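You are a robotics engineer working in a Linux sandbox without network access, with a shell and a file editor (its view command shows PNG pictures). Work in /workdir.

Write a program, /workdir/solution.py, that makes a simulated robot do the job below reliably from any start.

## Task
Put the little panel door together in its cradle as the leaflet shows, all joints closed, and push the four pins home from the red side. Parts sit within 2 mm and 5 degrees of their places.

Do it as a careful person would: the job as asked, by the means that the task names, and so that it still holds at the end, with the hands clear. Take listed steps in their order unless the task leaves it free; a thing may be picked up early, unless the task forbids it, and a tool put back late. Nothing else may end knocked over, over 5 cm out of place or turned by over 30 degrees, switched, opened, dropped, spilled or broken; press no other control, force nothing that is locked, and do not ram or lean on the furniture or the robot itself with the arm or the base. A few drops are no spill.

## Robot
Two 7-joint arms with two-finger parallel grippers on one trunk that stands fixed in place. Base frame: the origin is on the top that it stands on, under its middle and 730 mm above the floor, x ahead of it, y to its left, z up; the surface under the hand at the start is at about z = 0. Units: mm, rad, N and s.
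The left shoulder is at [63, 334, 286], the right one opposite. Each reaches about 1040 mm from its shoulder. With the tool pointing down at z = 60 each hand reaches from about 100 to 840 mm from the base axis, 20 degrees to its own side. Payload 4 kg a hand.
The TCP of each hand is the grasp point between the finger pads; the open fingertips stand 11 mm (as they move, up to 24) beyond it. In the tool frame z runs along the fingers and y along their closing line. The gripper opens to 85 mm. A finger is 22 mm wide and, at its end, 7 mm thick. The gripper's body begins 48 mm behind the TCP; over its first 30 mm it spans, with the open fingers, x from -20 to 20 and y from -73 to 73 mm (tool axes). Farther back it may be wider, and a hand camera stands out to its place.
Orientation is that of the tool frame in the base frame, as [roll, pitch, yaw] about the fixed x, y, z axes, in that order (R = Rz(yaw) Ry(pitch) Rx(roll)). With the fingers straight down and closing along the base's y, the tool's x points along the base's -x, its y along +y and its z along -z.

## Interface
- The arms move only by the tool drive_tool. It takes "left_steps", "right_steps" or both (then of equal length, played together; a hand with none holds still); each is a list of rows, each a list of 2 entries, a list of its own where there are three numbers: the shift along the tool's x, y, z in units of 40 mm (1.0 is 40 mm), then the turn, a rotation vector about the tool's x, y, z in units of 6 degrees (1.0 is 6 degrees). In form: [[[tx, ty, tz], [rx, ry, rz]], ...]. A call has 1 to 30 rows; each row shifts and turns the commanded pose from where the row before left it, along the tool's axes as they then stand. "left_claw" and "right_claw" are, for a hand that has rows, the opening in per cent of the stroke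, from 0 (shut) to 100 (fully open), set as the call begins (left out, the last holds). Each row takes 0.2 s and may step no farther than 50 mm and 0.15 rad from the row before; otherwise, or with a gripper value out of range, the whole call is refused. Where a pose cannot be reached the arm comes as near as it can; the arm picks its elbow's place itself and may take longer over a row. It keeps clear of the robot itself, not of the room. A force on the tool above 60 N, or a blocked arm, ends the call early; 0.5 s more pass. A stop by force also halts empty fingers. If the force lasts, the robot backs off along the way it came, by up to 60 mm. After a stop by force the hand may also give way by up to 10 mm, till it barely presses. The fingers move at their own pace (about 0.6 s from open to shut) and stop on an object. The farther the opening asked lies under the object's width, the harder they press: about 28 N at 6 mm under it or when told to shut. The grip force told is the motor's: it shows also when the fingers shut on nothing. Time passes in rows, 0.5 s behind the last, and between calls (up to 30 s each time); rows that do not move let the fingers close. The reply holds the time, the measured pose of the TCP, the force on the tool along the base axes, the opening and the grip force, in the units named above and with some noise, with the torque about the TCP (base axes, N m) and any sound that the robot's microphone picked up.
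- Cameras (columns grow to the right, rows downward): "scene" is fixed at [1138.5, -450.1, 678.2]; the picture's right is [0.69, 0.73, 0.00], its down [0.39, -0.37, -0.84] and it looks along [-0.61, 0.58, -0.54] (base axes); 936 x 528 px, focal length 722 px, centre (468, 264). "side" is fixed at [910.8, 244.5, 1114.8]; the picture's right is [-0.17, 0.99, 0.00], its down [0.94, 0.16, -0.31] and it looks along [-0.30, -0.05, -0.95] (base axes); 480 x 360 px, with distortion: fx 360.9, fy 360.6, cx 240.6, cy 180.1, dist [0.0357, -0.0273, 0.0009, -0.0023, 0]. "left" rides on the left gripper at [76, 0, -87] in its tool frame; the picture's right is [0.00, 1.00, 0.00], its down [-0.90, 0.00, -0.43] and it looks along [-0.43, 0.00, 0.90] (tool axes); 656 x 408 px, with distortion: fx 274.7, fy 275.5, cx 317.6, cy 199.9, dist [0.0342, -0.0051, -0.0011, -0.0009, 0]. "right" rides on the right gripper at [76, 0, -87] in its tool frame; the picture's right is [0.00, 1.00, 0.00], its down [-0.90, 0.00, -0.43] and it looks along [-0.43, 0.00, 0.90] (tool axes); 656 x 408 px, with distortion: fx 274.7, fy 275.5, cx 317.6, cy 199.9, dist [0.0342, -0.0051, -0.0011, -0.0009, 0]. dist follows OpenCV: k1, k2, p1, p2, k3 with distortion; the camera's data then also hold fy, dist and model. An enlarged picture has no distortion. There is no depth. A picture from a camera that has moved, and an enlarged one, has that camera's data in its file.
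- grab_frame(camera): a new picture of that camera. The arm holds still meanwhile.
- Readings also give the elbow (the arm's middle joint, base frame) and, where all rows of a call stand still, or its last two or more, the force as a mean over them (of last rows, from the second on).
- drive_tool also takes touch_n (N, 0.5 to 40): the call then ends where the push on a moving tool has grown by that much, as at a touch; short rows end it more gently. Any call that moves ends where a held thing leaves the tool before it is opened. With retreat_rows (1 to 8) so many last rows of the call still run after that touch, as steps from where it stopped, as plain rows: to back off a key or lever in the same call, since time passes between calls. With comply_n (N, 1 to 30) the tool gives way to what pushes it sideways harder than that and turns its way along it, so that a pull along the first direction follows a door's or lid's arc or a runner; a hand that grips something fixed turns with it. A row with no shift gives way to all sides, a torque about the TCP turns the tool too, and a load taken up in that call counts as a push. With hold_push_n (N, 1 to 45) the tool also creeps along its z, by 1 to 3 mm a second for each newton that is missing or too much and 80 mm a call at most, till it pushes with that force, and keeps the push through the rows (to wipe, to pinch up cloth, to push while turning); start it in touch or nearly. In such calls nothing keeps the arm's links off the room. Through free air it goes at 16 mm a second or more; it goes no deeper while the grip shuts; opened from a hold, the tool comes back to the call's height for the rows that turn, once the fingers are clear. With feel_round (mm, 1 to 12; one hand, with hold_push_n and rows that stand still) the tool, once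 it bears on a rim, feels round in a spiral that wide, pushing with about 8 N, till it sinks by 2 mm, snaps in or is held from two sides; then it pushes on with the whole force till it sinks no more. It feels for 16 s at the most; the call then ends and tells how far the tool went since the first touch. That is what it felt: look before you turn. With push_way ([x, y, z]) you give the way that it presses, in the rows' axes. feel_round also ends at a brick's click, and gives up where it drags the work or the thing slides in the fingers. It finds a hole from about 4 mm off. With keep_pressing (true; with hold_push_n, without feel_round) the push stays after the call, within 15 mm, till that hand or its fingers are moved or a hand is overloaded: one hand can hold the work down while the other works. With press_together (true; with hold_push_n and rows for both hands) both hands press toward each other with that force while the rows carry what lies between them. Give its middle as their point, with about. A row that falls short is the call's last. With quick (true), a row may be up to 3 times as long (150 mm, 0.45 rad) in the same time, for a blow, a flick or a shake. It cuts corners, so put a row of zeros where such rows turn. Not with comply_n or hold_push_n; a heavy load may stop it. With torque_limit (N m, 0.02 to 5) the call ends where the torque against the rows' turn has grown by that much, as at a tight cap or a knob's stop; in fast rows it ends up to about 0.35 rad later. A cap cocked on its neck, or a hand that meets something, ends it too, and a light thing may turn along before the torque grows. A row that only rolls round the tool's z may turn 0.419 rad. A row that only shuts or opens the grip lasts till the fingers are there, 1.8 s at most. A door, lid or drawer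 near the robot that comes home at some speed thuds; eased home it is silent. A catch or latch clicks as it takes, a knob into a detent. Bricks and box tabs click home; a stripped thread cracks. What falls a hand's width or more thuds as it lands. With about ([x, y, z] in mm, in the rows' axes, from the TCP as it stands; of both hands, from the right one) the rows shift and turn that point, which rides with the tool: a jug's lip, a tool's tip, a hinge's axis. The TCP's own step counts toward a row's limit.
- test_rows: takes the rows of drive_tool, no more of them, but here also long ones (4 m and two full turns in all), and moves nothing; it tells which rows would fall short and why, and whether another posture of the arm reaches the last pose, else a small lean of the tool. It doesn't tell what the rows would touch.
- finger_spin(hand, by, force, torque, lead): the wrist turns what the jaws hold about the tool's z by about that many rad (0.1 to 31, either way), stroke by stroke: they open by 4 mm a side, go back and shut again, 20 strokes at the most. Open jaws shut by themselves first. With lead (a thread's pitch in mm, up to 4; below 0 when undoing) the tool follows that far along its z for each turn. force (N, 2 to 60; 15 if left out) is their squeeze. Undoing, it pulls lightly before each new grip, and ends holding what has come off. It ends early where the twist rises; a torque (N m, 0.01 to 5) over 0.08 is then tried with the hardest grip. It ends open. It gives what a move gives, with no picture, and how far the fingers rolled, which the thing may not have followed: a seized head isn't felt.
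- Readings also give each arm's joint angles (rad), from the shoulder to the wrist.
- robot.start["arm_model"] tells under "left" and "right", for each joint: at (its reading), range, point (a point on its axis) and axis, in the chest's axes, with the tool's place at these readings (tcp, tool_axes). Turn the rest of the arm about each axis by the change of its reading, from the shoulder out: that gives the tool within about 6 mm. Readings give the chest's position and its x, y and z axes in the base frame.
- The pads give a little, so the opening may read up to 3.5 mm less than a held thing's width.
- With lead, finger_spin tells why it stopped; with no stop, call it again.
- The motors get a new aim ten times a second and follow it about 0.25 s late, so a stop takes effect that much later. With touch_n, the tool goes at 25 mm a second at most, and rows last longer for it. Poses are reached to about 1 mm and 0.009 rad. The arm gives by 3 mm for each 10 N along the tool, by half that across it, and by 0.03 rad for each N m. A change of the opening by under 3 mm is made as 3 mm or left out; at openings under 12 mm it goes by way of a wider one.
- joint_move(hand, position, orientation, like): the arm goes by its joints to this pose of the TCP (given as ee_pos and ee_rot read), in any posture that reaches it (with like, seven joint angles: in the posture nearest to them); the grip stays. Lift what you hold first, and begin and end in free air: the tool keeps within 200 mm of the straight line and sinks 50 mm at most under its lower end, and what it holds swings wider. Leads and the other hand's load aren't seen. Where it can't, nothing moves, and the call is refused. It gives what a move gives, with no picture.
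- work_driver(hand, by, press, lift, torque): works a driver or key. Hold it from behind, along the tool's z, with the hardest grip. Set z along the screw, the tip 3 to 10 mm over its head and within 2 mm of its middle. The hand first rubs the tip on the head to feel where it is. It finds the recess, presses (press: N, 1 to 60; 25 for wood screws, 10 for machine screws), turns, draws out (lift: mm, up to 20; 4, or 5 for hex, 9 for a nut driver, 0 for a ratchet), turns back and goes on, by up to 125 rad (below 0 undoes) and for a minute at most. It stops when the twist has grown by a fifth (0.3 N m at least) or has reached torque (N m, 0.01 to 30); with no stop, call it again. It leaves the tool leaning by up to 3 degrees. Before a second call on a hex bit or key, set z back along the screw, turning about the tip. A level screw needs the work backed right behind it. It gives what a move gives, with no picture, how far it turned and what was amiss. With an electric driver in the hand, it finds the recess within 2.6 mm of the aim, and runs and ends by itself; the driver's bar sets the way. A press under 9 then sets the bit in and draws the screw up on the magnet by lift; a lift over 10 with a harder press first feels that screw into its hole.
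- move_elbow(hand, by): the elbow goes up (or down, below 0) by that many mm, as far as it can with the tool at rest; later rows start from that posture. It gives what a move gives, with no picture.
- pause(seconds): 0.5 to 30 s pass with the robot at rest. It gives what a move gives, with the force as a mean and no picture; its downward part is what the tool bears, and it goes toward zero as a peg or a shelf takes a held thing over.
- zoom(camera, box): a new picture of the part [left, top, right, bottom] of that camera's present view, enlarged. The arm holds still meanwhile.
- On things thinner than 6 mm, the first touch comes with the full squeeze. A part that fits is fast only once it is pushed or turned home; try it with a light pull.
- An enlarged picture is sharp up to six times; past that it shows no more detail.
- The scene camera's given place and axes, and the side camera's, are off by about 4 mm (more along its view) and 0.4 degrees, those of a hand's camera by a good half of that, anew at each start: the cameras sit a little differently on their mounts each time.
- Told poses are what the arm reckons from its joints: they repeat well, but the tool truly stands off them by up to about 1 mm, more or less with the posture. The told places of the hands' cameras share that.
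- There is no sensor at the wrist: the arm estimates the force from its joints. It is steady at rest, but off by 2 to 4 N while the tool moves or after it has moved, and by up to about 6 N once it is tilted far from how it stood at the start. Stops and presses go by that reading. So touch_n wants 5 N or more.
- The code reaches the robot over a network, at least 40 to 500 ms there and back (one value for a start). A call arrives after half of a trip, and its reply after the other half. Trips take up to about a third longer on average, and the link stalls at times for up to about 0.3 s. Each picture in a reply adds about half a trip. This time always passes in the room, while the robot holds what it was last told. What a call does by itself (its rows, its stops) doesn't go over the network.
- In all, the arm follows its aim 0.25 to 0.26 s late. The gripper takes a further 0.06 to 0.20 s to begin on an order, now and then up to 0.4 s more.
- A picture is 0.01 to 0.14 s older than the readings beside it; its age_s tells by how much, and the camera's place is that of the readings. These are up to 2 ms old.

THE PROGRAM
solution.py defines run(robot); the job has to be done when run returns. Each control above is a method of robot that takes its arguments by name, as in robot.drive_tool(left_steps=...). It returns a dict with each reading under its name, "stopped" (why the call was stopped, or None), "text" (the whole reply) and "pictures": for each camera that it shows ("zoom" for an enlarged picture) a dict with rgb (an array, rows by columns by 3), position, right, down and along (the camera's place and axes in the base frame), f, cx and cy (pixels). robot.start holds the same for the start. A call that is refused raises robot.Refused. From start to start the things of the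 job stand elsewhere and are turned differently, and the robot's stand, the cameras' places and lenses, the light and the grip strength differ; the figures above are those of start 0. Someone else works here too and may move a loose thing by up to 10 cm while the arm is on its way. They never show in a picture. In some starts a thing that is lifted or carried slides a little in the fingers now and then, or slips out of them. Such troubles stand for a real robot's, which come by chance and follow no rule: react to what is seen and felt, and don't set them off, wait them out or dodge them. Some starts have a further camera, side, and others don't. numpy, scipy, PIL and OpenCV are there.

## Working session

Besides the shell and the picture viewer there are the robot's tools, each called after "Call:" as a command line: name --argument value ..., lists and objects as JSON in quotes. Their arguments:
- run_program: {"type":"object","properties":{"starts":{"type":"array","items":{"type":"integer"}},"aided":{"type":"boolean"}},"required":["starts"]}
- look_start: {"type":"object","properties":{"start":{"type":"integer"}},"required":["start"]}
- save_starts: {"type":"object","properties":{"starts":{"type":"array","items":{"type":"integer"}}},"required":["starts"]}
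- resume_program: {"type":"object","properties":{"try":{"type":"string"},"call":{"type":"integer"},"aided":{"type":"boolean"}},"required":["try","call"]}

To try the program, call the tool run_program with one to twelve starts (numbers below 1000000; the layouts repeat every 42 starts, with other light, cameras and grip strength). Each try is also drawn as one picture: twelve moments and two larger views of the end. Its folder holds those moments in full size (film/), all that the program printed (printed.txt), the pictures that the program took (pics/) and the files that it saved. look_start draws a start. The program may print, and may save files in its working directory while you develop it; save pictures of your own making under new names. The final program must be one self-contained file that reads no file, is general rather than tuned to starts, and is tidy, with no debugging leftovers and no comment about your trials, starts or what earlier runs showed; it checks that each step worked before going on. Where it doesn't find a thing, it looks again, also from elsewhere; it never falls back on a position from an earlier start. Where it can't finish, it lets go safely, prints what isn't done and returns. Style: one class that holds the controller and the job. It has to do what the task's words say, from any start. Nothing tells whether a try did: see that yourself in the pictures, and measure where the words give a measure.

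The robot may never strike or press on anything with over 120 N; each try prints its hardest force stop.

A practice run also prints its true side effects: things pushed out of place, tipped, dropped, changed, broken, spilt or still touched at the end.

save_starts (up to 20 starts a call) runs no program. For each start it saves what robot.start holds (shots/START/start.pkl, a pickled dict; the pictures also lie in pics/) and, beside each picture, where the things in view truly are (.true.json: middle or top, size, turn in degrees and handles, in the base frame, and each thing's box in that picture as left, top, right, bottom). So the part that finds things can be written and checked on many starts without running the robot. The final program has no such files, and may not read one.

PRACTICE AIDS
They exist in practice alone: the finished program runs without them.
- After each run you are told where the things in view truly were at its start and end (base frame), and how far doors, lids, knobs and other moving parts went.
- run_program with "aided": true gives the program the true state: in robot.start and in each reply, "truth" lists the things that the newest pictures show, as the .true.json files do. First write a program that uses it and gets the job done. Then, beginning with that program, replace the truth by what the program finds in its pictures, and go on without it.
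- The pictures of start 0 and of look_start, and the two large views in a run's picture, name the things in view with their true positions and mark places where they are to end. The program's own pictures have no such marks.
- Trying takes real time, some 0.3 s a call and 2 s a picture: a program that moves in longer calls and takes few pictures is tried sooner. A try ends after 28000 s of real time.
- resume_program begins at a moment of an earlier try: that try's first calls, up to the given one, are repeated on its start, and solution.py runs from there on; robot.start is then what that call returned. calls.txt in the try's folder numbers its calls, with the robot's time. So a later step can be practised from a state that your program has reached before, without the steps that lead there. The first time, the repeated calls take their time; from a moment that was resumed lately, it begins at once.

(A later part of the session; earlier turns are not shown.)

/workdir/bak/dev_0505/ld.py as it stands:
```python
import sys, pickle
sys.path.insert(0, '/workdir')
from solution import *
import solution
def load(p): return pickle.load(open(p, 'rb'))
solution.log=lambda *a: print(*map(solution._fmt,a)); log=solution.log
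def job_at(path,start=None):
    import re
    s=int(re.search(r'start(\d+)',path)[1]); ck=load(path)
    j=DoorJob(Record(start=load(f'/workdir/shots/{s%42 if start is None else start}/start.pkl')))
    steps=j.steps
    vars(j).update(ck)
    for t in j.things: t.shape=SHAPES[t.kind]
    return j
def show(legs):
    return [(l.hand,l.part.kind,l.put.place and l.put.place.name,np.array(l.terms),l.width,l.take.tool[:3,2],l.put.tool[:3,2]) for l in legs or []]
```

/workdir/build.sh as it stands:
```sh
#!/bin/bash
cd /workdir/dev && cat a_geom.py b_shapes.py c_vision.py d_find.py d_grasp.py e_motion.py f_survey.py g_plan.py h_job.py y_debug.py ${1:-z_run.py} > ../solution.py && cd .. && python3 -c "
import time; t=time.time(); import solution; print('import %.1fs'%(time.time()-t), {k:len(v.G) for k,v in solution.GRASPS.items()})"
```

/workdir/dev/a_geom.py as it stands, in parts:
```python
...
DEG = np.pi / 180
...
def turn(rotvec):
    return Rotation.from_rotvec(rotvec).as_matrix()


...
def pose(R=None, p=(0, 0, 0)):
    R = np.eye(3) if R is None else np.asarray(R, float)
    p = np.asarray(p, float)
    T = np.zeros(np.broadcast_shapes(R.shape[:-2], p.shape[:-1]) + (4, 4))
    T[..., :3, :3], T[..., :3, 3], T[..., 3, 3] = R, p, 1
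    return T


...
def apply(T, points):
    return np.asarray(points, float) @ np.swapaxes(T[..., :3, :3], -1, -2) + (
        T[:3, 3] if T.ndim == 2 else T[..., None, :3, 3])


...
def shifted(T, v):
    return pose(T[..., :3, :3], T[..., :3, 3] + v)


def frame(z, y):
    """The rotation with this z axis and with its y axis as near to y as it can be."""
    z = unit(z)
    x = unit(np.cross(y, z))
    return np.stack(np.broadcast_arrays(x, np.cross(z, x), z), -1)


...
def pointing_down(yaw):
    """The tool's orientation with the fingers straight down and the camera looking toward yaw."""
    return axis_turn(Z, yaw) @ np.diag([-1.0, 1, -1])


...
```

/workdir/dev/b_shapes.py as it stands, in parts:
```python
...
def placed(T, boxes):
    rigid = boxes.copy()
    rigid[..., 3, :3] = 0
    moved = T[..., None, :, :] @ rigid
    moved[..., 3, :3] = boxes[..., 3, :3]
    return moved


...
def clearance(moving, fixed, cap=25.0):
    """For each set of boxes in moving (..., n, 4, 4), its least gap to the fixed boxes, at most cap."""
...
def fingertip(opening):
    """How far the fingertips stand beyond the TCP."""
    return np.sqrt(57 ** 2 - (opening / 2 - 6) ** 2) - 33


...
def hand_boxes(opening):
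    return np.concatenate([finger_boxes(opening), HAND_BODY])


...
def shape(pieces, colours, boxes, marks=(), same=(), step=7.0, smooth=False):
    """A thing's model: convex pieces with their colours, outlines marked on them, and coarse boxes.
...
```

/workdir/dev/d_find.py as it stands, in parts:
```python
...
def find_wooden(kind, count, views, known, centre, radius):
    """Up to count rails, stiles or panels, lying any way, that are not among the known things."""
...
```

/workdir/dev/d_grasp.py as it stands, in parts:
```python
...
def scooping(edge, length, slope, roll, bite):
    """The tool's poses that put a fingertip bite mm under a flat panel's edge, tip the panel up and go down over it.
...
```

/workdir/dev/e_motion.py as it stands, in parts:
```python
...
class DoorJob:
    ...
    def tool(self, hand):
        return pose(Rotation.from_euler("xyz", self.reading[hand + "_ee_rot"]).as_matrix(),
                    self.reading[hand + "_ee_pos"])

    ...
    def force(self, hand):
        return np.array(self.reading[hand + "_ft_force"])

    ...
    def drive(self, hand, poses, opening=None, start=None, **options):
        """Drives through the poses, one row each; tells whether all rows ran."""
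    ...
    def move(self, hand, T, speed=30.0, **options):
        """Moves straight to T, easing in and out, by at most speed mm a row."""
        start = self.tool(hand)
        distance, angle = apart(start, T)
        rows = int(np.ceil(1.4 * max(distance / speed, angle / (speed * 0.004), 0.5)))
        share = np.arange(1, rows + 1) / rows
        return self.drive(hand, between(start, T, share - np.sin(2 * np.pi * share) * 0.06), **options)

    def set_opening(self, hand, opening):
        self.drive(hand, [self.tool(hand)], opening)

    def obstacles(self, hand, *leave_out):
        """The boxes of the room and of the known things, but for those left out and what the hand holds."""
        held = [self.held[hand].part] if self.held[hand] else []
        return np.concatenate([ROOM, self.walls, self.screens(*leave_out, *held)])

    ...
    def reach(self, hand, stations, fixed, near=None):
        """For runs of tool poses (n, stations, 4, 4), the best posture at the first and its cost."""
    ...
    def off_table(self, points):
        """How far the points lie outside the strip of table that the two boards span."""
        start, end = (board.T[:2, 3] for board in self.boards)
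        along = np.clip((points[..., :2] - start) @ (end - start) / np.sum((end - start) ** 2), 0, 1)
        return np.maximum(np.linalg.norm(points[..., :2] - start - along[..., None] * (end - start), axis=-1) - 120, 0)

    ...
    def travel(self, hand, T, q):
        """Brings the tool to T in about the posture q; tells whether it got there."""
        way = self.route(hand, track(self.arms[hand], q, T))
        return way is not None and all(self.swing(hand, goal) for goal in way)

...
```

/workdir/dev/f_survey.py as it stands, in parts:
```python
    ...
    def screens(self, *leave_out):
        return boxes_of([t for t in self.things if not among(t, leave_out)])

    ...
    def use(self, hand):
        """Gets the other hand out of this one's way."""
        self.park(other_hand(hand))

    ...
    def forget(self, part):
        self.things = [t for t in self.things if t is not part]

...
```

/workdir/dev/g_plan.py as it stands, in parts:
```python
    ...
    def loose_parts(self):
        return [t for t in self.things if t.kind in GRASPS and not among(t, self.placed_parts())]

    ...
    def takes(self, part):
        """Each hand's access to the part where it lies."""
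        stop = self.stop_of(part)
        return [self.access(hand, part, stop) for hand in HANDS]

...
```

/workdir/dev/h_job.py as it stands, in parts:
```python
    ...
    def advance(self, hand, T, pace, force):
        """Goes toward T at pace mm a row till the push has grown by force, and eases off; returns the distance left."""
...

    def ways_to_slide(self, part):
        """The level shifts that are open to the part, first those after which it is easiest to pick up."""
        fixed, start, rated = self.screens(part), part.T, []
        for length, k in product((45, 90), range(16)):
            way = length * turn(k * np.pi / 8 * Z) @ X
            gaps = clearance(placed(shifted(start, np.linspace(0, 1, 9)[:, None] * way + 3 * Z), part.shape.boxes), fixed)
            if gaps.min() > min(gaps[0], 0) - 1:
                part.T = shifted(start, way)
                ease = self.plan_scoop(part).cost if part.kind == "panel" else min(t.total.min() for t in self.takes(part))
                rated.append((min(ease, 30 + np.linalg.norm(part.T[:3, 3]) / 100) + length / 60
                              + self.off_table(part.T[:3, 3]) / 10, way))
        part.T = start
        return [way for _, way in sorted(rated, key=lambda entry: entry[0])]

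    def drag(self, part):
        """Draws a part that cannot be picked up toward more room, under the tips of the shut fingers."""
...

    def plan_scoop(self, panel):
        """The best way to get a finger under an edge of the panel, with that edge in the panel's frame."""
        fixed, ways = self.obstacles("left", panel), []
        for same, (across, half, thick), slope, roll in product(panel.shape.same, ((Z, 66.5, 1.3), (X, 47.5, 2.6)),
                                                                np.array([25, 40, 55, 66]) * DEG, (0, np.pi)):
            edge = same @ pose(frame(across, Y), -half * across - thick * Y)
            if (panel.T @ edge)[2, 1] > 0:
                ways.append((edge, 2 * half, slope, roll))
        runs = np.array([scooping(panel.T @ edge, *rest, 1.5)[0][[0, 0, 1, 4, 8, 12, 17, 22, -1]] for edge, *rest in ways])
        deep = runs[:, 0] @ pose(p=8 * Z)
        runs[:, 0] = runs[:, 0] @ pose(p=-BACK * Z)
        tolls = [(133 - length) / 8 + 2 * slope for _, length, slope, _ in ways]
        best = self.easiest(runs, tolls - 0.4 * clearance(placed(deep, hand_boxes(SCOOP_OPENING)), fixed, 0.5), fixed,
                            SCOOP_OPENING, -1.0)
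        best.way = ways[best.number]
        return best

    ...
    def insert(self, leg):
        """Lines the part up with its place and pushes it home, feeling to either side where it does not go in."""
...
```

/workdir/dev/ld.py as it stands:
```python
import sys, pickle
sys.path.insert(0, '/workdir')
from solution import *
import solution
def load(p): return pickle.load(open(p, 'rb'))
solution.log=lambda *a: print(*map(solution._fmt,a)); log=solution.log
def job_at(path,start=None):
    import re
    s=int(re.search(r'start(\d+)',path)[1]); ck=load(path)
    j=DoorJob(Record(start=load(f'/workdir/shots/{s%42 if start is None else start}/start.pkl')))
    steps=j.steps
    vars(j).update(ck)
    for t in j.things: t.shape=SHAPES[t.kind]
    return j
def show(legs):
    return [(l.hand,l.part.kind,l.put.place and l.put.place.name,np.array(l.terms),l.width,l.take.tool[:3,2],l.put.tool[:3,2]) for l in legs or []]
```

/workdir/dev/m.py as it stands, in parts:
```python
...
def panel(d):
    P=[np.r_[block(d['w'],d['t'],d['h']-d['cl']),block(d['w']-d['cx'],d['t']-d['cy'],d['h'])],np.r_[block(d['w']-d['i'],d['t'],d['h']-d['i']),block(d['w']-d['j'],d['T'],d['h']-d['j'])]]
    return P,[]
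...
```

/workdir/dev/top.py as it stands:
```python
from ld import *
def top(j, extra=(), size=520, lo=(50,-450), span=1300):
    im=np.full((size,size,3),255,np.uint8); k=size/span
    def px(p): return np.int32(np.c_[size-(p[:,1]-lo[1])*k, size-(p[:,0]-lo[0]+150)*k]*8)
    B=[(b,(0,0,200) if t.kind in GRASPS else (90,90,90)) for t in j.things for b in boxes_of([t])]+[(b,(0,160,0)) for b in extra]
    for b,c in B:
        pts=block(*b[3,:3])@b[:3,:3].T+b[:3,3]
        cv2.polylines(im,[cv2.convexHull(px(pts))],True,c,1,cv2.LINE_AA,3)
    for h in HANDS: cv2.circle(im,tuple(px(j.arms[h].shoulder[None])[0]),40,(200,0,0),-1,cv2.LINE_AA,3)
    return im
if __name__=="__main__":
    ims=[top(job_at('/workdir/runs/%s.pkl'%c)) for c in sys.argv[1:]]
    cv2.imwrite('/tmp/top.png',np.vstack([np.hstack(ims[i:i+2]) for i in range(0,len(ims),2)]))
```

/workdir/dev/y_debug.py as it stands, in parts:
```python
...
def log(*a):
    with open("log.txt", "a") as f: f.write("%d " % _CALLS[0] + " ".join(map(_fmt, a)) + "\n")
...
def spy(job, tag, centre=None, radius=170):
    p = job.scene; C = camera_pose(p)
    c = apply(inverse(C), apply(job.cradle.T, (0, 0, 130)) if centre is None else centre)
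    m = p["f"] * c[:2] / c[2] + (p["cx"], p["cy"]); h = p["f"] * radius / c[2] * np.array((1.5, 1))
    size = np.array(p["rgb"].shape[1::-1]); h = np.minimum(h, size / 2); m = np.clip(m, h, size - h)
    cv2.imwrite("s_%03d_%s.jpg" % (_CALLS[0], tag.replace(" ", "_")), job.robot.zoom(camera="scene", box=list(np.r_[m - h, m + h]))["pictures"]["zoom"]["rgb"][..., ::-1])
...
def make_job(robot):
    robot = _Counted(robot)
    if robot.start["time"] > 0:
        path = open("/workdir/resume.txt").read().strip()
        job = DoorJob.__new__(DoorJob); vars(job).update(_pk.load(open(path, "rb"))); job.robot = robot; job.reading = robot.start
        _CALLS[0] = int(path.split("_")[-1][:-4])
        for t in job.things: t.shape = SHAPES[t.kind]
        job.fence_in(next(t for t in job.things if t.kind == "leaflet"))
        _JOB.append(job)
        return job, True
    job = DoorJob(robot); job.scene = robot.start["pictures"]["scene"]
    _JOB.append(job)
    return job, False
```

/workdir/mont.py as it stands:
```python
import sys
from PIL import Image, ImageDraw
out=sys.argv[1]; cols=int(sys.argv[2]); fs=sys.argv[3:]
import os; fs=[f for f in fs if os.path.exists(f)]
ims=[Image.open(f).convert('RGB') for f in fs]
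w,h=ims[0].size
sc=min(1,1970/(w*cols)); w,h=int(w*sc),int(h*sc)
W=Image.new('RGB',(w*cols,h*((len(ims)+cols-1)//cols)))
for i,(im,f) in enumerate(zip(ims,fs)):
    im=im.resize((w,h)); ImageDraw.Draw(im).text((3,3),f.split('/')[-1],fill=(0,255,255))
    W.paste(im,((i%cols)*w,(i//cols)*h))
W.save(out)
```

```bash
cd /workdir/dev && cat > /tmp/q.py <<'EOF'
import sys,time; sys.path.insert(0,'/workdir/dev')
from ld import *
from top import top
def easiest(self, runs, tolls, fixed, opening, least):
    c=clearance(placed(runs, hand_boxes(opening)), fixed, 5); r=self.reach('left',runs,fixed)[1]
    for i in range(len(runs)):
        if len(runs)<40 or (np.isfinite(r[i]) and c[i].min()>-8): print(i, runs[i,1,:3,3], runs[i,1,:3,2], c[i], r[i])
    return Record(cost=np.inf,number=0)
j=job_at('/workdir/runs/018_start8/ck_186.pkl')
part=[t for t in j.loose_parts() if 'rail' in t.kind][0]; print(part.T)
print(np.array(j.ways_to_slide(part))[:,:2].round().tolist())
DoorJob.easiest=easiest
j.ways_to_slide=lambda p:[np.array((0,45.,0))]; j.drag(part)
im=top(j,size=900)
j=job_at('/workdir/runs/018_start10/ck_383.pkl')
views,known,spot=load('/workdir/runs/018_start10/search_444.pkl')
j.forget([t for t in j.loose_parts() if t.kind=='panel'][0])
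p=find_wooden('panel',1,views,j.things,spot,450)[0]; j.things.append(p)
j.plan_scoop(p)
cv2.imwrite('/tmp/top.png',np.hstack([im,top(j,size=900)]))
EOF
python3 /tmp/q.py
```

```text
[[ -0.98   0.02   0.2  849.93]
 [  0.2   -0.01   0.98 345.11]
 [  0.02   1.     0.    17.6 ]
 [  0.     0.     0.     1.  ]]
[[32.0, -32.0], [0.0, 45.0], [42.0, -17.0], [17.0, 42.0], [45.0, 0.0], [32.0, 32.0], [42.0, 17.0], [64.0, -64.0], [0.0, 90.0], [83.0, -34.0], [34.0, 83.0], [90.0, 0.0], [64.0, 64.0], [83.0, 34.0]]
DRAG end rail [0.0 45.0 0.0] inf
0 [556.54 358.23  49.77] [ 0.52  0.82 -0.26] [-10.13 -13.48 -11.92 -21.94 -12.73 -18.64   5.     5.     5.  ] inf
1 [556.54 358.23  49.77] [ 0.52  0.82 -0.26] [-34.11 -29.11 -28.78 -23.34 -21.26 -23.67   5.     5.     5.  ] inf
2 [561.59 363.64  52.24] [ 0.4   0.78 -0.49] [-21.94 -21.94 -21.94 -13.59 -16.98 -14.64   5.     5.     5.  ] inf
3 [561.59 363.64  52.24] [ 0.4   0.78 -0.49] [-34.63 -29.94 -29.23 -24.16 -22.84  -9.55   5.     5.     5.  ] inf
4 [566.42 369.73  52.82] [ 0.25  0.69 -0.68] [-20.03 -12.73 -12.73 -12.73 -16.97   0.26   5.     5.     5.  ] inf
5 [566.42 369.73  52.82] [ 0.25  0.69 -0.68] [-17.62 -30.77 -34.46 -26.64 -28.13  -0.11   5.     5.     5.  ] 0.8726012671574978
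6 [569.62 374.41  52.01] [ 0.13  0.59 -0.8 ] [ -8.32  -8.32  -3.52  -8.24 -16.53   2.56   5.     5.     5.  ] inf
7 [569.62 374.41  52.01] [ 0.13  0.59 -0.8 ] [ -9.1  -38.74 -38.35 -29.71 -18.38   2.56   5.     5.     5.  ] 0.3614874325264257
8 [655.6  384.51  42.55] [-0.75  0.65 -0.13] [ -4.76 -23.14 -20.16 -14.62 -10.27 -28.93   1.24   5.     5.  ] inf
9 [655.6  384.51  42.55] [-0.75  0.65 -0.13] [ -4.76 -23.14 -20.16 -14.62   5.     5.     5.     5.     5.  ] inf
10 [649.94 388.5   46.12] [-0.67  0.64 -0.38] [  5.   -12.85 -14.32 -14.07 -23.94 -23.55   5.     5.     5.  ] inf
11 [649.94 388.5   46.12] [-0.67  0.64 -0.38] [  5.   -12.85 -14.32 -14.07   5.     5.     5.     5.     5.  ] inf
12 [643.93 393.18  47.81] [-0.55  0.58 -0.6 ] [  5.   -15.25 -18.1  -21.14 -27.37  -9.66   5.     5.     5.  ] inf
13 [643.93 393.18  47.81] [-0.55  0.58 -0.6 ] [  5.   -15.25 -18.1  -12.73   5.     5.     5.     5.     5.  ] inf
14 [639.53 396.85  47.78] [-0.44  0.51 -0.74] [  5.   -19.28 -20.07 -23.28 -18.04  -4.52   5.     5.     5.  ] inf
15 [639.53 396.85  47.78] [-0.44  0.51 -0.74] [  5.   -17.68 -16.22 -10.45   5.     5.     5.     5.     5.  ] inf
16 [659.76 481.85  75.13] [-0.63 -0.56 -0.54] [  5.   -11.92 -10.32   5.     5.     5.     5.     5.     5.  ] inf
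17 [659.76 481.85  75.13] [-0.63 -0.56 -0.54] [  5.   -11.92 -10.32   5.     5.     5.     5.     5.     5.  ] inf
18 [655.09 475.61  75.22] [-0.57 -0.38 -0.72] [  5.   -11.07  -8.65   5.     5.     5.     5.     5.     5.  ] inf
19 [655.09 475.61  75.22] [-0.57 -0.38 -0.72] [  5.   -11.07  -8.65   5.     5.     5.     5.     5.     5.  ] inf
20 [650.08 469.93  73.38] [-0.48 -0.18 -0.86] [  5.   -10.09  -6.77   5.     5.     5.     5.     5.     5.  ] inf
21 [650.08 469.93  73.38] [-0.48 -0.18 -0.86] [  5.   -10.09  -6.77   5.     5.     5.     5.     5.     5.  ] inf
22 [646.39 466.34  70.87] [-0.38 -0.03 -0.92] [ 5.   -9.17 -5.68  5.    5.    5.    5.    5.    5.  ] inf
23 [646.39 466.34  70.87] [-0.38 -0.03 -0.92] [ 5.   -9.17 -5.68  5.    5.    5.    5.    5.    5.  ] inf
24 [560.35 456.38  79.9 ] [ 0.63 -0.39 -0.67] [ 5.   -2.77 -2.35  5.    5.    5.    5.    5.    5.  ] 0.2
25 [560.35 456.38  79.9 ] [ 0.63 -0.39 -0.67] [ 5.   -2.77 -2.35  5.    5.    5.    5.    5.    5.  ] 1.7628399168581672
26 [566.38 451.55  78.89] [ 0.5  -0.24 -0.83] [ 5.   -2.24 -0.06  5.    5.    5.    5.    5.    5.  ] 0.0
27 [566.38 451.55  78.89] [ 0.5  -0.24 -0.83] [ 5.   -2.24 -0.06  5.    5.    5.    5.    5.    5.  ] 0.5120000000000001
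28 [572.21 447.29  75.94] [ 0.32 -0.08 -0.94] [ 5.   -2.02  1.39  5.    5.    5.    5.    5.    5.  ] 0.0
29 [572.21 447.29  75.94] [ 0.32 -0.08 -0.94] [ 5.   -2.02  1.39  5.    5.    5.    5.    5.    5.  ] 0.05
30 [576.12 444.7   72.65] [ 0.18  0.05 -0.98] [ 5.   -1.16  2.28  5.    5.    5.    5.    5.    5.  ] 0.0
31 [576.12 444.7   72.65] [ 0.18  0.05 -0.98] [ 5.   -1.16  2.28  5.    5.    5.    5.    5.    5.  ] 0.05
```

View /tmp/top.png

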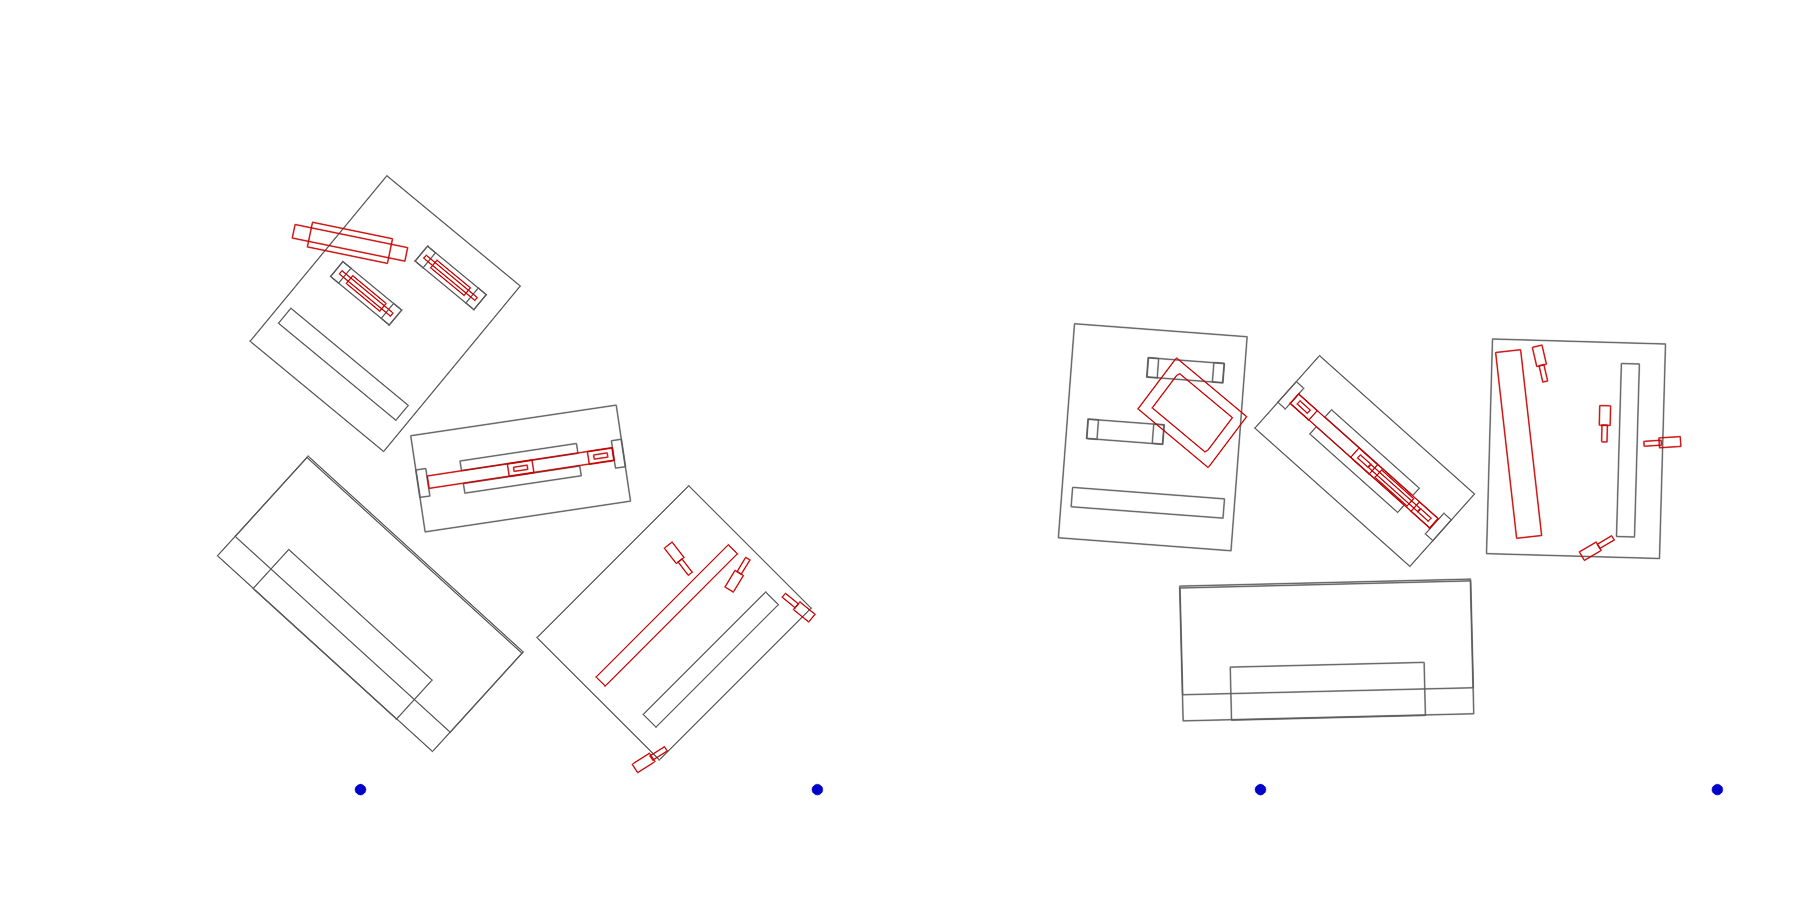

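```bash
cd /workdir/dev && python3 - <<'EOF'
s=open('h_job.py').read()
a=s.index("    def ways_to_slide(self, part):"); b=s.index("    def plan_scoop(self, panel):")
s=s[:a]+'''    def ways_to_drag(self, part):
        """Spots on the part's top with level shifts of them, first those after which it is easiest to pick up.

        Where the part would brush against something, it is taken to swivel about the spot.
        """
        fixed, start, body, rated = self.screens(part), part.T, part.shape.boxes[0], []
        size, shares = body[3, :3], np.linspace(0, 1, 7)[:, None]
        for offset, length, k in product((0, 0.4, -0.4, 0.8, -0.8), (45, 90), range(12)):
            spot = apply(start, body[:3, 3] + offset * size * (size == size.max()))
            spot, way = spot + Z * (size / np.maximum(np.abs(start[2, :3]), 0.01)).min(), length * turn(k * 30 * DEG * Z) @ X
            for angle in (0, 20, -20, 40, -40):
                path = pose(turn(shares * angle * DEG * Z), spot + shares * way) @ shifted(start, -spot)
                gaps = clearance(placed(shifted(path, 3 * Z), part.shape.boxes), fixed)
                if gaps.min() > min(gaps[0], 0) - 1 - abs(angle) / 5 and gaps[-1] > min(gaps[0], 0) - 1:
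                    part.T = path[-1]
                    ease = self.plan_scoop(part).cost if part.kind == "panel" else min(t.total.min() for t in self.takes(part))
                    rated.append((min(ease, 30 + np.linalg.norm(part.T[:3, 3]) / 20) + length / 60 + abs(angle) / 10
                                  + 2 * abs(offset) + self.off_table(part.T[:3, 3]) / 10, spot, way))
                    break
        part.T = start
        return [entry[1:] for entry in sorted(rated, key=lambda entry: entry[0])]

    def drag(self, part):
        """Draws a part that cannot be picked up toward more room, under the tips of the shut fingers."""
        leans = np.array([(0, 0, 0)] + [lean * DEG * turn(k * 30 * DEG * Z) @ X for lean in (20, 38) for k in range(12)])
        turns = (turn(leans)[:, None] @ pointing_down(np.arange(12) * 30 * DEG)).reshape(-1, 3, 3)
        shares = np.linspace(0, 1, 16)[:, None]
        for spot, way in self.ways_to_drag(part):
            runs = shifted(pose(turns, spot - fingertip(0) * turns[:, :, 2])[:, None],
                           np.r_[[60 * Z], shares[::3] * way, [way + 60 * Z]])
            best = self.easiest(runs, 10 * turns[:, 2, 2], self.obstacles("left", part), 0, 3)
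            log("DRAG", part.kind, spot, way, best.cost)
            if np.isfinite(best.cost):
                hand, (start, touch) = best.hand, runs[best.number, :2]
                self.use(hand)
                self.set_opening(hand, 0)
                if self.travel(hand, start, best.q):
                    self.advance(hand, shifted(touch, -12 * Z), 3, 6)
                    spy(self, "drag", spot)
                    self.drive(hand, shifted(self.tool(hand), shares * way), hold_push_n=8, push_way=list(-touch[2, :3]))
                    log("  dragged", self.reading["stopped"], self.tool(hand)[:3, 3] - touch[:3, 3], self.force(hand))
                    spy(self, "drag", spot)
                    self.move(hand, shifted(self.tool(hand), 60 * Z), 15)
                    part.T = shifted(part.T, way)
                    return

'''+s[b:]
old=s[s.index("        for same, (across, half, thick), slope, roll in product("):s.index("        runs = np.array([scooping(")]
s=s.replace(old,'''        for same, (across, half, thick), aside in product(panel.shape.same, ((Z, 66.5, 1.3), (X, 47.5, 2.6)),
                                                          (0, 12, -12, 24, -24)):
            edge = same @ pose(frame(across, Y)) @ pose(p=(aside, -thick, -half))
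            for slope, roll in product(np.array([25, 40, 55, 66]) * DEG, (0, np.pi)) if (panel.T @ edge)[2, 1] > 0 else ():
                ways.append((edge, 2 * half, slope, roll))
                tolls.append((66.5 - half) / 4 + abs(aside) / 12 + 2 * slope)
''')
s=s.replace('fixed, ways = self.obstacles("left", panel), []','fixed, ways, tolls = self.obstacles("left", panel), [], []')
s=s.replace("        tolls = [(133 - length) / 8 + 2 * slope for _, length, slope, _ in ways]\n","")
open('h_job.py','w').write(s)
EOF
cd .. && ./build.sh && cd dev && cat > /tmp/q.py <<'EOF'
import sys,time; sys.path.insert(0,'/workdir/dev')
from ld import *
for ck in ('018_start5/ck_243','018_start8/ck_186'):
    j=job_at('/workdir/runs/%s.pkl'%ck)
    part=[t for t in j.loose_parts() if 'rail' in t.kind][0]
    j.travel=lambda *a: sys.stdout.write('travel %s %s\n'%(a[0],a[1][:3,2])) and False; j.use=j.set_opening=lambda *a: 0
    t=time.time(); w=j.ways_to_drag(part); print(time.time()-t,len(w)); j.ways_to_drag=lambda p: w[:8]; j.drag(part); print(time.time()-t)
j=job_at('/workdir/runs/018_start10/ck_383.pkl')
views,known,spot=load('/workdir/runs/018_start10/search_444.pkl')
j.forget([t for t in j.loose_parts() if t.kind=='panel'][0])
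p=find_wooden('panel',1,views,j.things,spot,450)[0]; j.things.append(p); print(p.T, [t.total.min() for t in j.takes(p)])
t=time.time(); b=j.plan_scoop(p); print(b, time.time()-t)
EOF
python3 /tmp/q.py
```

```text
import 2.0s {'stile': 756, 'end rail': 1168, 'centre rail': 584, 'panel': 104, 'pin': 712}
3.503207206726074 70
DRAG centre rail [663.2 402.9 24.8] [0.0 45.0 0.0] -9.40
travel left [-0.17  0.3  -0.94]
DRAG centre rail [663.2 402.9 24.8] [0.0 90.0 0.0] -9.40
travel left [-0.17  0.3  -0.94]
DRAG centre rail [663.1 379.3 24.9] [0.0 45.0 0.0] -9.40
travel left [-0.17  0.3  -0.94]
DRAG centre rail [663.2 426.5 24.7] [0.0 45.0 0.0] -9.40
travel left [-0.17  0.3  -0.94]
DRAG centre rail [663.1 379.3 24.9] [0.0 90.0 0.0] -9.40
travel left [-0.17  0.3  -0.94]
DRAG centre rail [663.2 426.5 24.7] [0.0 90.0 0.0] -9.40
travel left [-0.17  0.3  -0.94]
DRAG centre rail [663.1 355.7 25.0] [0.0 45.0 0.0] -9.40
travel left [-0.17  0.3  -0.94]
DRAG centre rail [663.2 450.1 24.5] [0.0 45.0 0.0] -10.00
travel left [ 0.  0. -1.]
4.669100046157837
2.9099795818328857 78
DRAG end rail [849.9 345.1 26.6] [-22.5 39.0 0.0] -7.28
travel left [ 0.31 -0.53 -0.79]
DRAG end rail [859.5 391.3 26.7] [-39.0 22.5 0.0] -7.88
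travel left [ 0.53 -0.31 -0.79]
DRAG end rail [854.7 368.2 26.7] [-22.5 39.0 0.0] -5.66
travel left [ 0.31 -0.53 -0.79]
DRAG end rail [854.7 368.2 26.7] [-45.0 77.9 0.0] -5.66
travel left [ 0.31 -0.53 -0.79]
DRAG end rail [840.4 298.9 26.5] [-77.9 -45.0 0.0] inf
DRAG end rail [854.7 368.2 26.7] [-45.0 -77.9 0.0] inf
DRAG end rail [849.9 345.1 26.6] [-22.5 -39.0 0.0] inf
DRAG end rail [854.7 368.2 26.7] [-22.5 -39.0 0.0] inf
3.8237690925598145
[[ -0.76  -0.14  -0.63 604.43]
 [  0.57   0.31  -0.76 428.41]
 [  0.3   -0.94  -0.16  36.86]
 [  0.     0.     0.     1.  ]] [inf, inf]
namespace(hand='left', number=30, q=array([ 1.01,  0.93,  1.06,  1.73, -0.18,  0.82, -2.48]), cost=5.34277977067722, way=(array([[ 1. ,  0. ,  0. , 24. ],
       [ 0. , -1. , -0. ,  1.3],
       [ 0. ,  0. , -1. , 66.5],
       [ 0. ,  0. ,  0. ,  1. ]]), 133.0, 1.1519173063162575, 0)) 0.10470366477966309
```

```bash
cd /workdir && python3 - <<'EOF'
s=open('dev/y_debug.py').read()
s=s.replace('''path = open("/workdir/resume.txt").read().strip()''','''path = [l for l in open("/workdir/resume.txt").read().split() if "_start%s/" % _os.getcwd().split("start")[-1] in l][-1]''')
open('dev/y_debug.py','w').write(s)
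EOF
./build.sh; for c in 018_start10/ck_423 018_start8/ck_186 018_start5/ck_243 018_start22/ck_281 018_start14/ck_161; do echo /workdir/runs/$c.pkl; done > resume.txt
```

```text
import 1.9s {'stile': 756, 'end rail': 1168, 'centre rail': 584, 'panel': 104, 'pin': 712}
```

Call:
resume_program --try "018_start10" --call 423 --aided true

```text
start 10: the program ran to its end; ended at 2245 s after 522 calls; force stops 0; side effects: door panel0 on the floor; picture: runs/019_start10/film.png
truly, at the start (base frame, mm): door cradle middle [535.0, 181.0, 32.0], turned 48.0 degrees; oak stile middle [554.0, -40.0, 27.0], turned 178.0 degrees; oak stile middle [552.0, -110.0, 27.0], turned 178.0 degrees; drawbore pin middle [560.0, -250.0, 17.0], turned 9.0 degrees; drawbore pin middle [411.0, -155.0, 16.0], turned -148.0 degrees; drawbore pin middle [674.0, -75.0, 17.0], turned 105.0 degrees; drawbore pin middle [588.0, -166.0, 16.0], turned 87.0 degrees; oak end rail middle [712.0, 491.0, 18.0], turned -175.0 degrees; oak centre rail middle [556.0, 399.0, 18.0], turned -64.0 degrees; oak end rail middle [431.0, 537.0, 18.0], turned 175.0 degrees; raised walnut panel middle [666.0, 440.0, 78.0], turned 86.0 degrees; raised walnut panel middle [577.0, 527.0, 78.0], turned 86.0 degrees; door leaflet middle [261.0, 235.0, 133.0], turned 92.0 degrees; rail and panel board middle [569.0, 487.0, 25.0], turned 86.0 degrees; stile and pin board middle [552.0, -125.0, 18.0], turned 88.0 degrees
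truly, at the end (base frame, mm): door cradle middle [535.0, 181.0, 32.0], turned 48.0 degrees; oak stile middle [559.0, -42.0, 18.0], turned -174.0 degrees; oak stile middle [535.0, 182.0, 57.0], turned 48.0 degrees; drawbore pin middle [560.0, -250.0, 17.0], turned 9.0 degrees; drawbore pin middle [411.0, -155.0, 16.0], turned -148.0 degrees; drawbore pin middle [674.0, -75.0, 17.0], turned 105.0 degrees; drawbore pin middle [588.0, -166.0, 17.0], turned 87.0 degrees; oak end rail middle [613.0, 269.0, 134.0], turned -133.0 degrees; oak centre rail middle [535.0, 182.0, 134.0], turned -132.0 degrees; oak end rail middle [457.0, 94.0, 134.0], turned 49.0 degrees; raised walnut panel middle [658.0, 894.0, -723.0], turned -173.0 degrees; raised walnut panel middle [496.0, 139.0, 134.0], turned 48.0 degrees; black star knob middle [415.0, -605.0, 14.0], turned -90.0 degrees; new featherboard middle [316.0, -505.0, 7.0], turned 176.0 degrees
Stopped: cannot find the second panel. Not done: second panel, top stile, first lower pin, second lower pin, first upper pin, second upper pin
```

```bash
cd /workdir; cut -c1-200 runs/019_start10/log.txt | head -60; ls runs/019_start10/s_*
```

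```text
423 PLAN second panel ((left second panel [0.0 0.0 0.0] 13.80 [0.0 -0.0 -1.0] [0.0 -0.0 -1.0])) 0.80 903.40
424 TRUTH-OFF raised walnut panel [663.0 727.0 7.0] 174.00 90 231.61
426 hover panel [0.0 0.0 0.0][0.0 0.0 0.0] 0.30 132.52 -0.44
426 FAILED panel
426 search left [577.3 524.8 0.0] Counter({'panel': 1})
437 panel 0.26 614.46 -0.52
437 panel 0.29 464.28 -0.16
437 search left [573.3 638.4 1.9] Counter({'panel': 1})
443 panel 0.27 877.81 -0.54
443 panel 0.31 572.66 -0.15
443 found panel [662.4 726.0 8.6] 0.61 761.95 0.94
443 CHECKPOINT second panel 943.50
443 SCOOP left 4.20 [662.4 726.0 8.6] [0.1 1.0 0.0] (133.00 0.96 3.14)
449     advance False 4.59 [0.4 0.0 -0.5] 44.10
449   bite 5.41 [0.4 0.0 -0.5]
451 TRUTH-OFF raised walnut panel [662.0 732.0 7.0] 174.00 90 7.65
454   scooped 0.00 None [0.0 0.0 41.2]
456 search left [662.2 724.7 0.0] Counter({'panel': 1})
467 panel 0.51 77.84 -0.67
467 panel 0.52 3.12 0.00
467 found panel [661.5 730.5 8.9] 0.57 586.57 0.95
467 PLAN second panel () -1.50 994.10
467 CHECKPOINT second panel 994.10
467 SCOOP left 4.31 [661.5 730.5 8.9] [0.1 1.0 0.0] (133.00 0.96 3.14)
473     advance False 5.24 [0.8 0.8 0.7] 44.10
473   bite 4.76 [0.8 0.8 0.7]
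478   scooped 0.00 None [0.0 0.0 41.2]
480 search left [662.2 729.6 0.0] Counter({'panel': 1})
481 TRUTH-OFF raised walnut panel [662.0 735.0 7.0] 173.00 90 634.08
491 panel 0.58 67.22 -0.76
491 panel 0.00 0.00 0.00
491 found panel [661.5 733.5 9.1] 0.56 581.55 0.95
491 PLAN second panel () -1.50 1046.20
491 CHECKPOINT second panel 1046.20
491 SCOOP left 4.17 [661.5 733.5 9.1] [0.1 1.0 0.0] (133.00 0.96 3.14)
497     advance False 3.79 [0.5 -0.2 0.7] 44.10
497   bite 6.21 [0.5 -0.2 0.7]
499 TRUTH-OFF raised walnut panel [662.0 740.0 7.0] 173.00 90 7.43
502   scooped 0.00 None [-0.0 0.0 41.2]
504 search left [661.8 733.0 0.0] Counter({'panel': 1})
515 panel 0.59 61.42 -0.75
515 panel 0.00 0.00 0.00
515 found panel [661.5 738.4 9.2] 0.57 582.90 0.95
515 PLAN second panel () -1.50 1099.00
515 CHECKPOINT second panel 1099.00
515 SCOOP left 3.89 [661.5 738.4 9.2] [0.1 1.0 0.0] (133.00 0.70 3.14)
521     advance False 5.55 [-1.2 1.8 -0.4] 43.70
521   bite 4.45 [-1.2 1.8 -0.4]
526   scooped 0.00 None [0.0 0.0 41.2]
528 search left [661.9 737.1 0.0] Counter({'panel': 1})
529 TRUTH-OFF raised walnut panel [662.0 743.0 7.0] 173.00 90 641.64
538 panel 0.55 56.45 -0.54
538 panel 0.00 0.00 0.00
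538 found panel [661.6 741.6 8.9] 0.58 583.04 0.94
538 PLAN second panel () -1.50 1146.40
538 CHECKPOINT second panel 1146.40
538 SCOOP left 4.12 [661.6 741.6 8.9] [0.1 1.0 0.0] (133.00 0.70 3.14)
544     advance False 4.96 [-1.2 1.6 -1.3] 43.70
544   bite 5.04 [-1.2 1.6 -1.3]
546 TRUTH-OFF raised walnut panel [662.0 748.0 7.0] 172.00 90 7.53
runs/019_start10/s_449_scoop.jpg
runs/019_start10/s_452_scoop.jpg
runs/019_start10/s_473_scoop.jpg
runs/019_start10/s_476_scoop.jpg
runs/019_start10/s_497_scoop.jpg
runs/019_start10/s_500_scoop.jpg
runs/019_start10/s_521_scoop.jpg
runs/019_start10/s_524_scoop.jpg
runs/019_start10/s_544_scoop.jpg
runs/019_start10/s_547_scoop.jpg
runs/019_start10/s_567_scoop.jpg
runs/019_start10/s_570_scoop.jpg
runs/019_start10/s_944_end.jpg
```

```bash
cd /workdir/runs/019_start10 && python3 ../../mont.py /tmp/m.png 2 s_449_scoop.jpg s_452_scoop.jpg s_521_scoop.jpg s_524_scoop.jpg; sed -n 448,456p calls.txt | cut -c1-300; grep -nE "bite|scooped|SCOOP|TRUTH|DRAG|dragged" log.txt | sed -n 20,60p | cut -c1-150
```

```text
448 955.7 s drive_tool
449 960.3 s drive_tool
450 960.5 s zoom
451 969.8 s drive_tool
452 970.7 s drive_tool
453 971.0 s zoom
454 972.5 s drive_tool
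455 973.8 s drive_tool
456 976.1 s drive_tool
60:546 TRUTH-OFF raised walnut panel [662.0 748.0 7.0] 172.00 90 7.53
61:549   scooped 0.00 None [0.0 0.0 41.2]
68:561 SCOOP left 4.08 [661.3 745.7 9.2] [0.1 1.0 0.0] (133.00 0.70 3.14)
70:567   bite 3.93 [-0.5 0.7 -0.5]
71:569 TRUTH-OFF raised walnut panel [658.0 894.0 -723.0] -173.00 90 746.65
72:572   scooped 0.00 None [-0.0 0.0 41.2]
```

View /tmp/m.png

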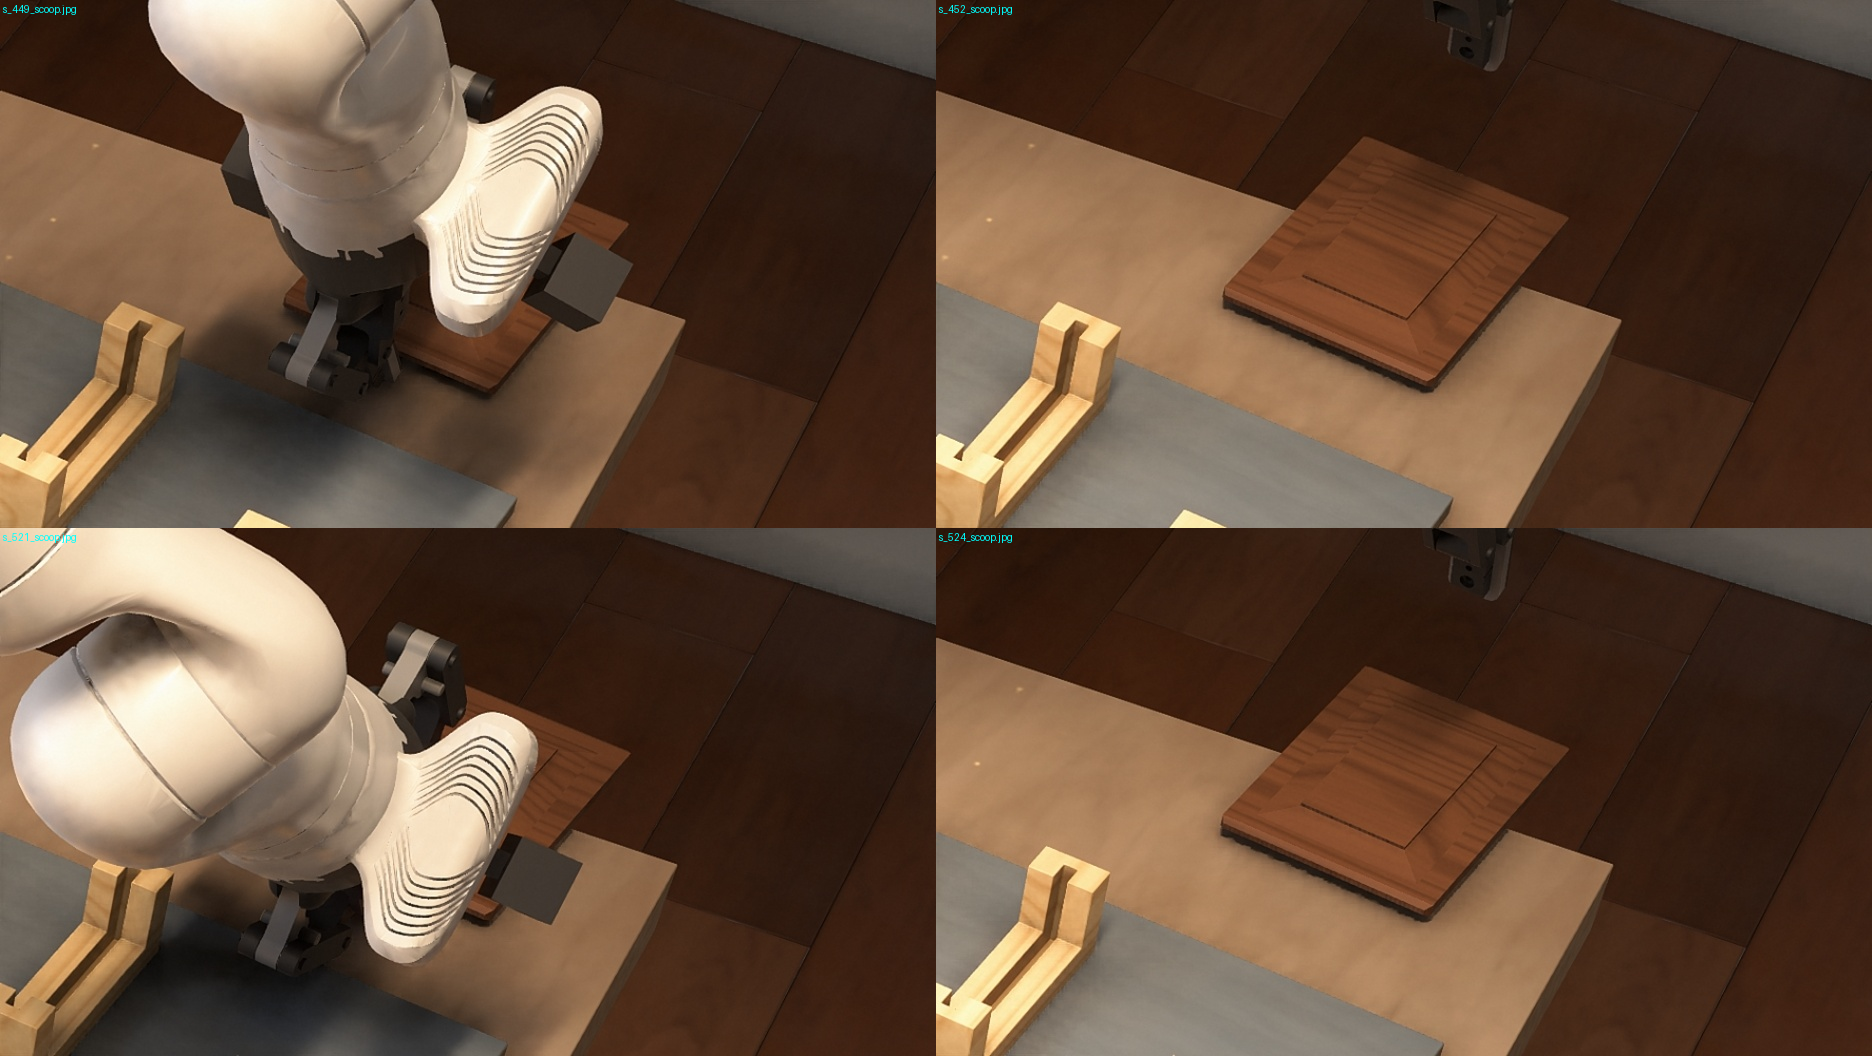

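```bash
cd /workdir && ls runs/018_start3/ck_* | tr '\n' ' '; grep -E "CHECK|found" runs/018_start3/log.txt | cut -c1-100 | head -20; cd dev; python3 top.py 018_start3/ck_$(ls ../runs/018_start3/ck_* | sed 's/.*ck_//;s/.pkl//' | sort -n | head -1) 018_start4/ck_$(ls ../runs/018_start4/ck_* | sed 's/.*ck_//;s/.pkl//' | sort -n | head -1); python3 -c "
import json;print([t for t in json.load(open('/workdir/shots/3/pics/000_scene.true.json')) if 'panel' in t['name']][:1])"
```

```text
runs/018_start3/ck_117.pkl runs/018_start3/ck_152.pkl runs/018_start3/ck_206.pkl runs/018_start3/ck_263.pkl runs/018_start3/ck_296.pkl runs/018_start3/ck_327.pkl runs/018_start3/ck_362.pkl runs/018_start3/ck_400.pkl runs/018_start3/ck_440.pkl runs/018_start3/ck_534.pkl runs/018_start3/ck_592.pkl runs/018_start3/ck_72.pkl 32 found stile [535.1 -75.7 27.0] 0.86 1066.18 0.63
32 found stile [537.9 -145.7 27.0] 0.87 528.12 0.51
32 found pin [612.5 -188.8 16.4] 0.75 107.82 0.71
32 found pin [543.9 -103.7 15.9] 0.73 111.08 0.70
32 found pin [651.1 -178.0 16.5] 0.78 106.62 0.69
32 found pin [465.6 -259.1 17.5] 0.74 75.58 0.35
51 found panel [551.0 520.5 78.0] 0.63 517.81 0.78
51 found panel [647.5 442.3 78.2] 0.63 507.75 0.82
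51 found end rail [368.4 529.5 14.3] 0.76 506.31 0.82
61 found end rail [401.9 385.3 18.3] 0.79 432.81 0.85
66 found centre rail [485.6 606.7 18.8] 0.74 416.88 0.88
72 CHECKPOINT survey 164.60
117 CHECKPOINT bottom stile 222.60
152 CHECKPOINT centre rail 276.40
206 CHECKPOINT centre rail 374.30
263 CHECKPOINT centre rail 473.30
296 CHECKPOINT first panel 524.70
327 CHECKPOINT second panel 565.90
362 CHECKPOINT top stile 617.40
376 REFUSED joint_move it found no way there; nothing movedTraceback (most recent call last):
  File "<string>", line 2, in <module>
    import json;print([t for t in json.load(open('/workdir/shots/3/pics/000_scene.true.json')) if 'panel' in t['name']][:1])
                                                                                                             ~^^^^^^^^
TypeError: string indices must be integers, not 'str'
```

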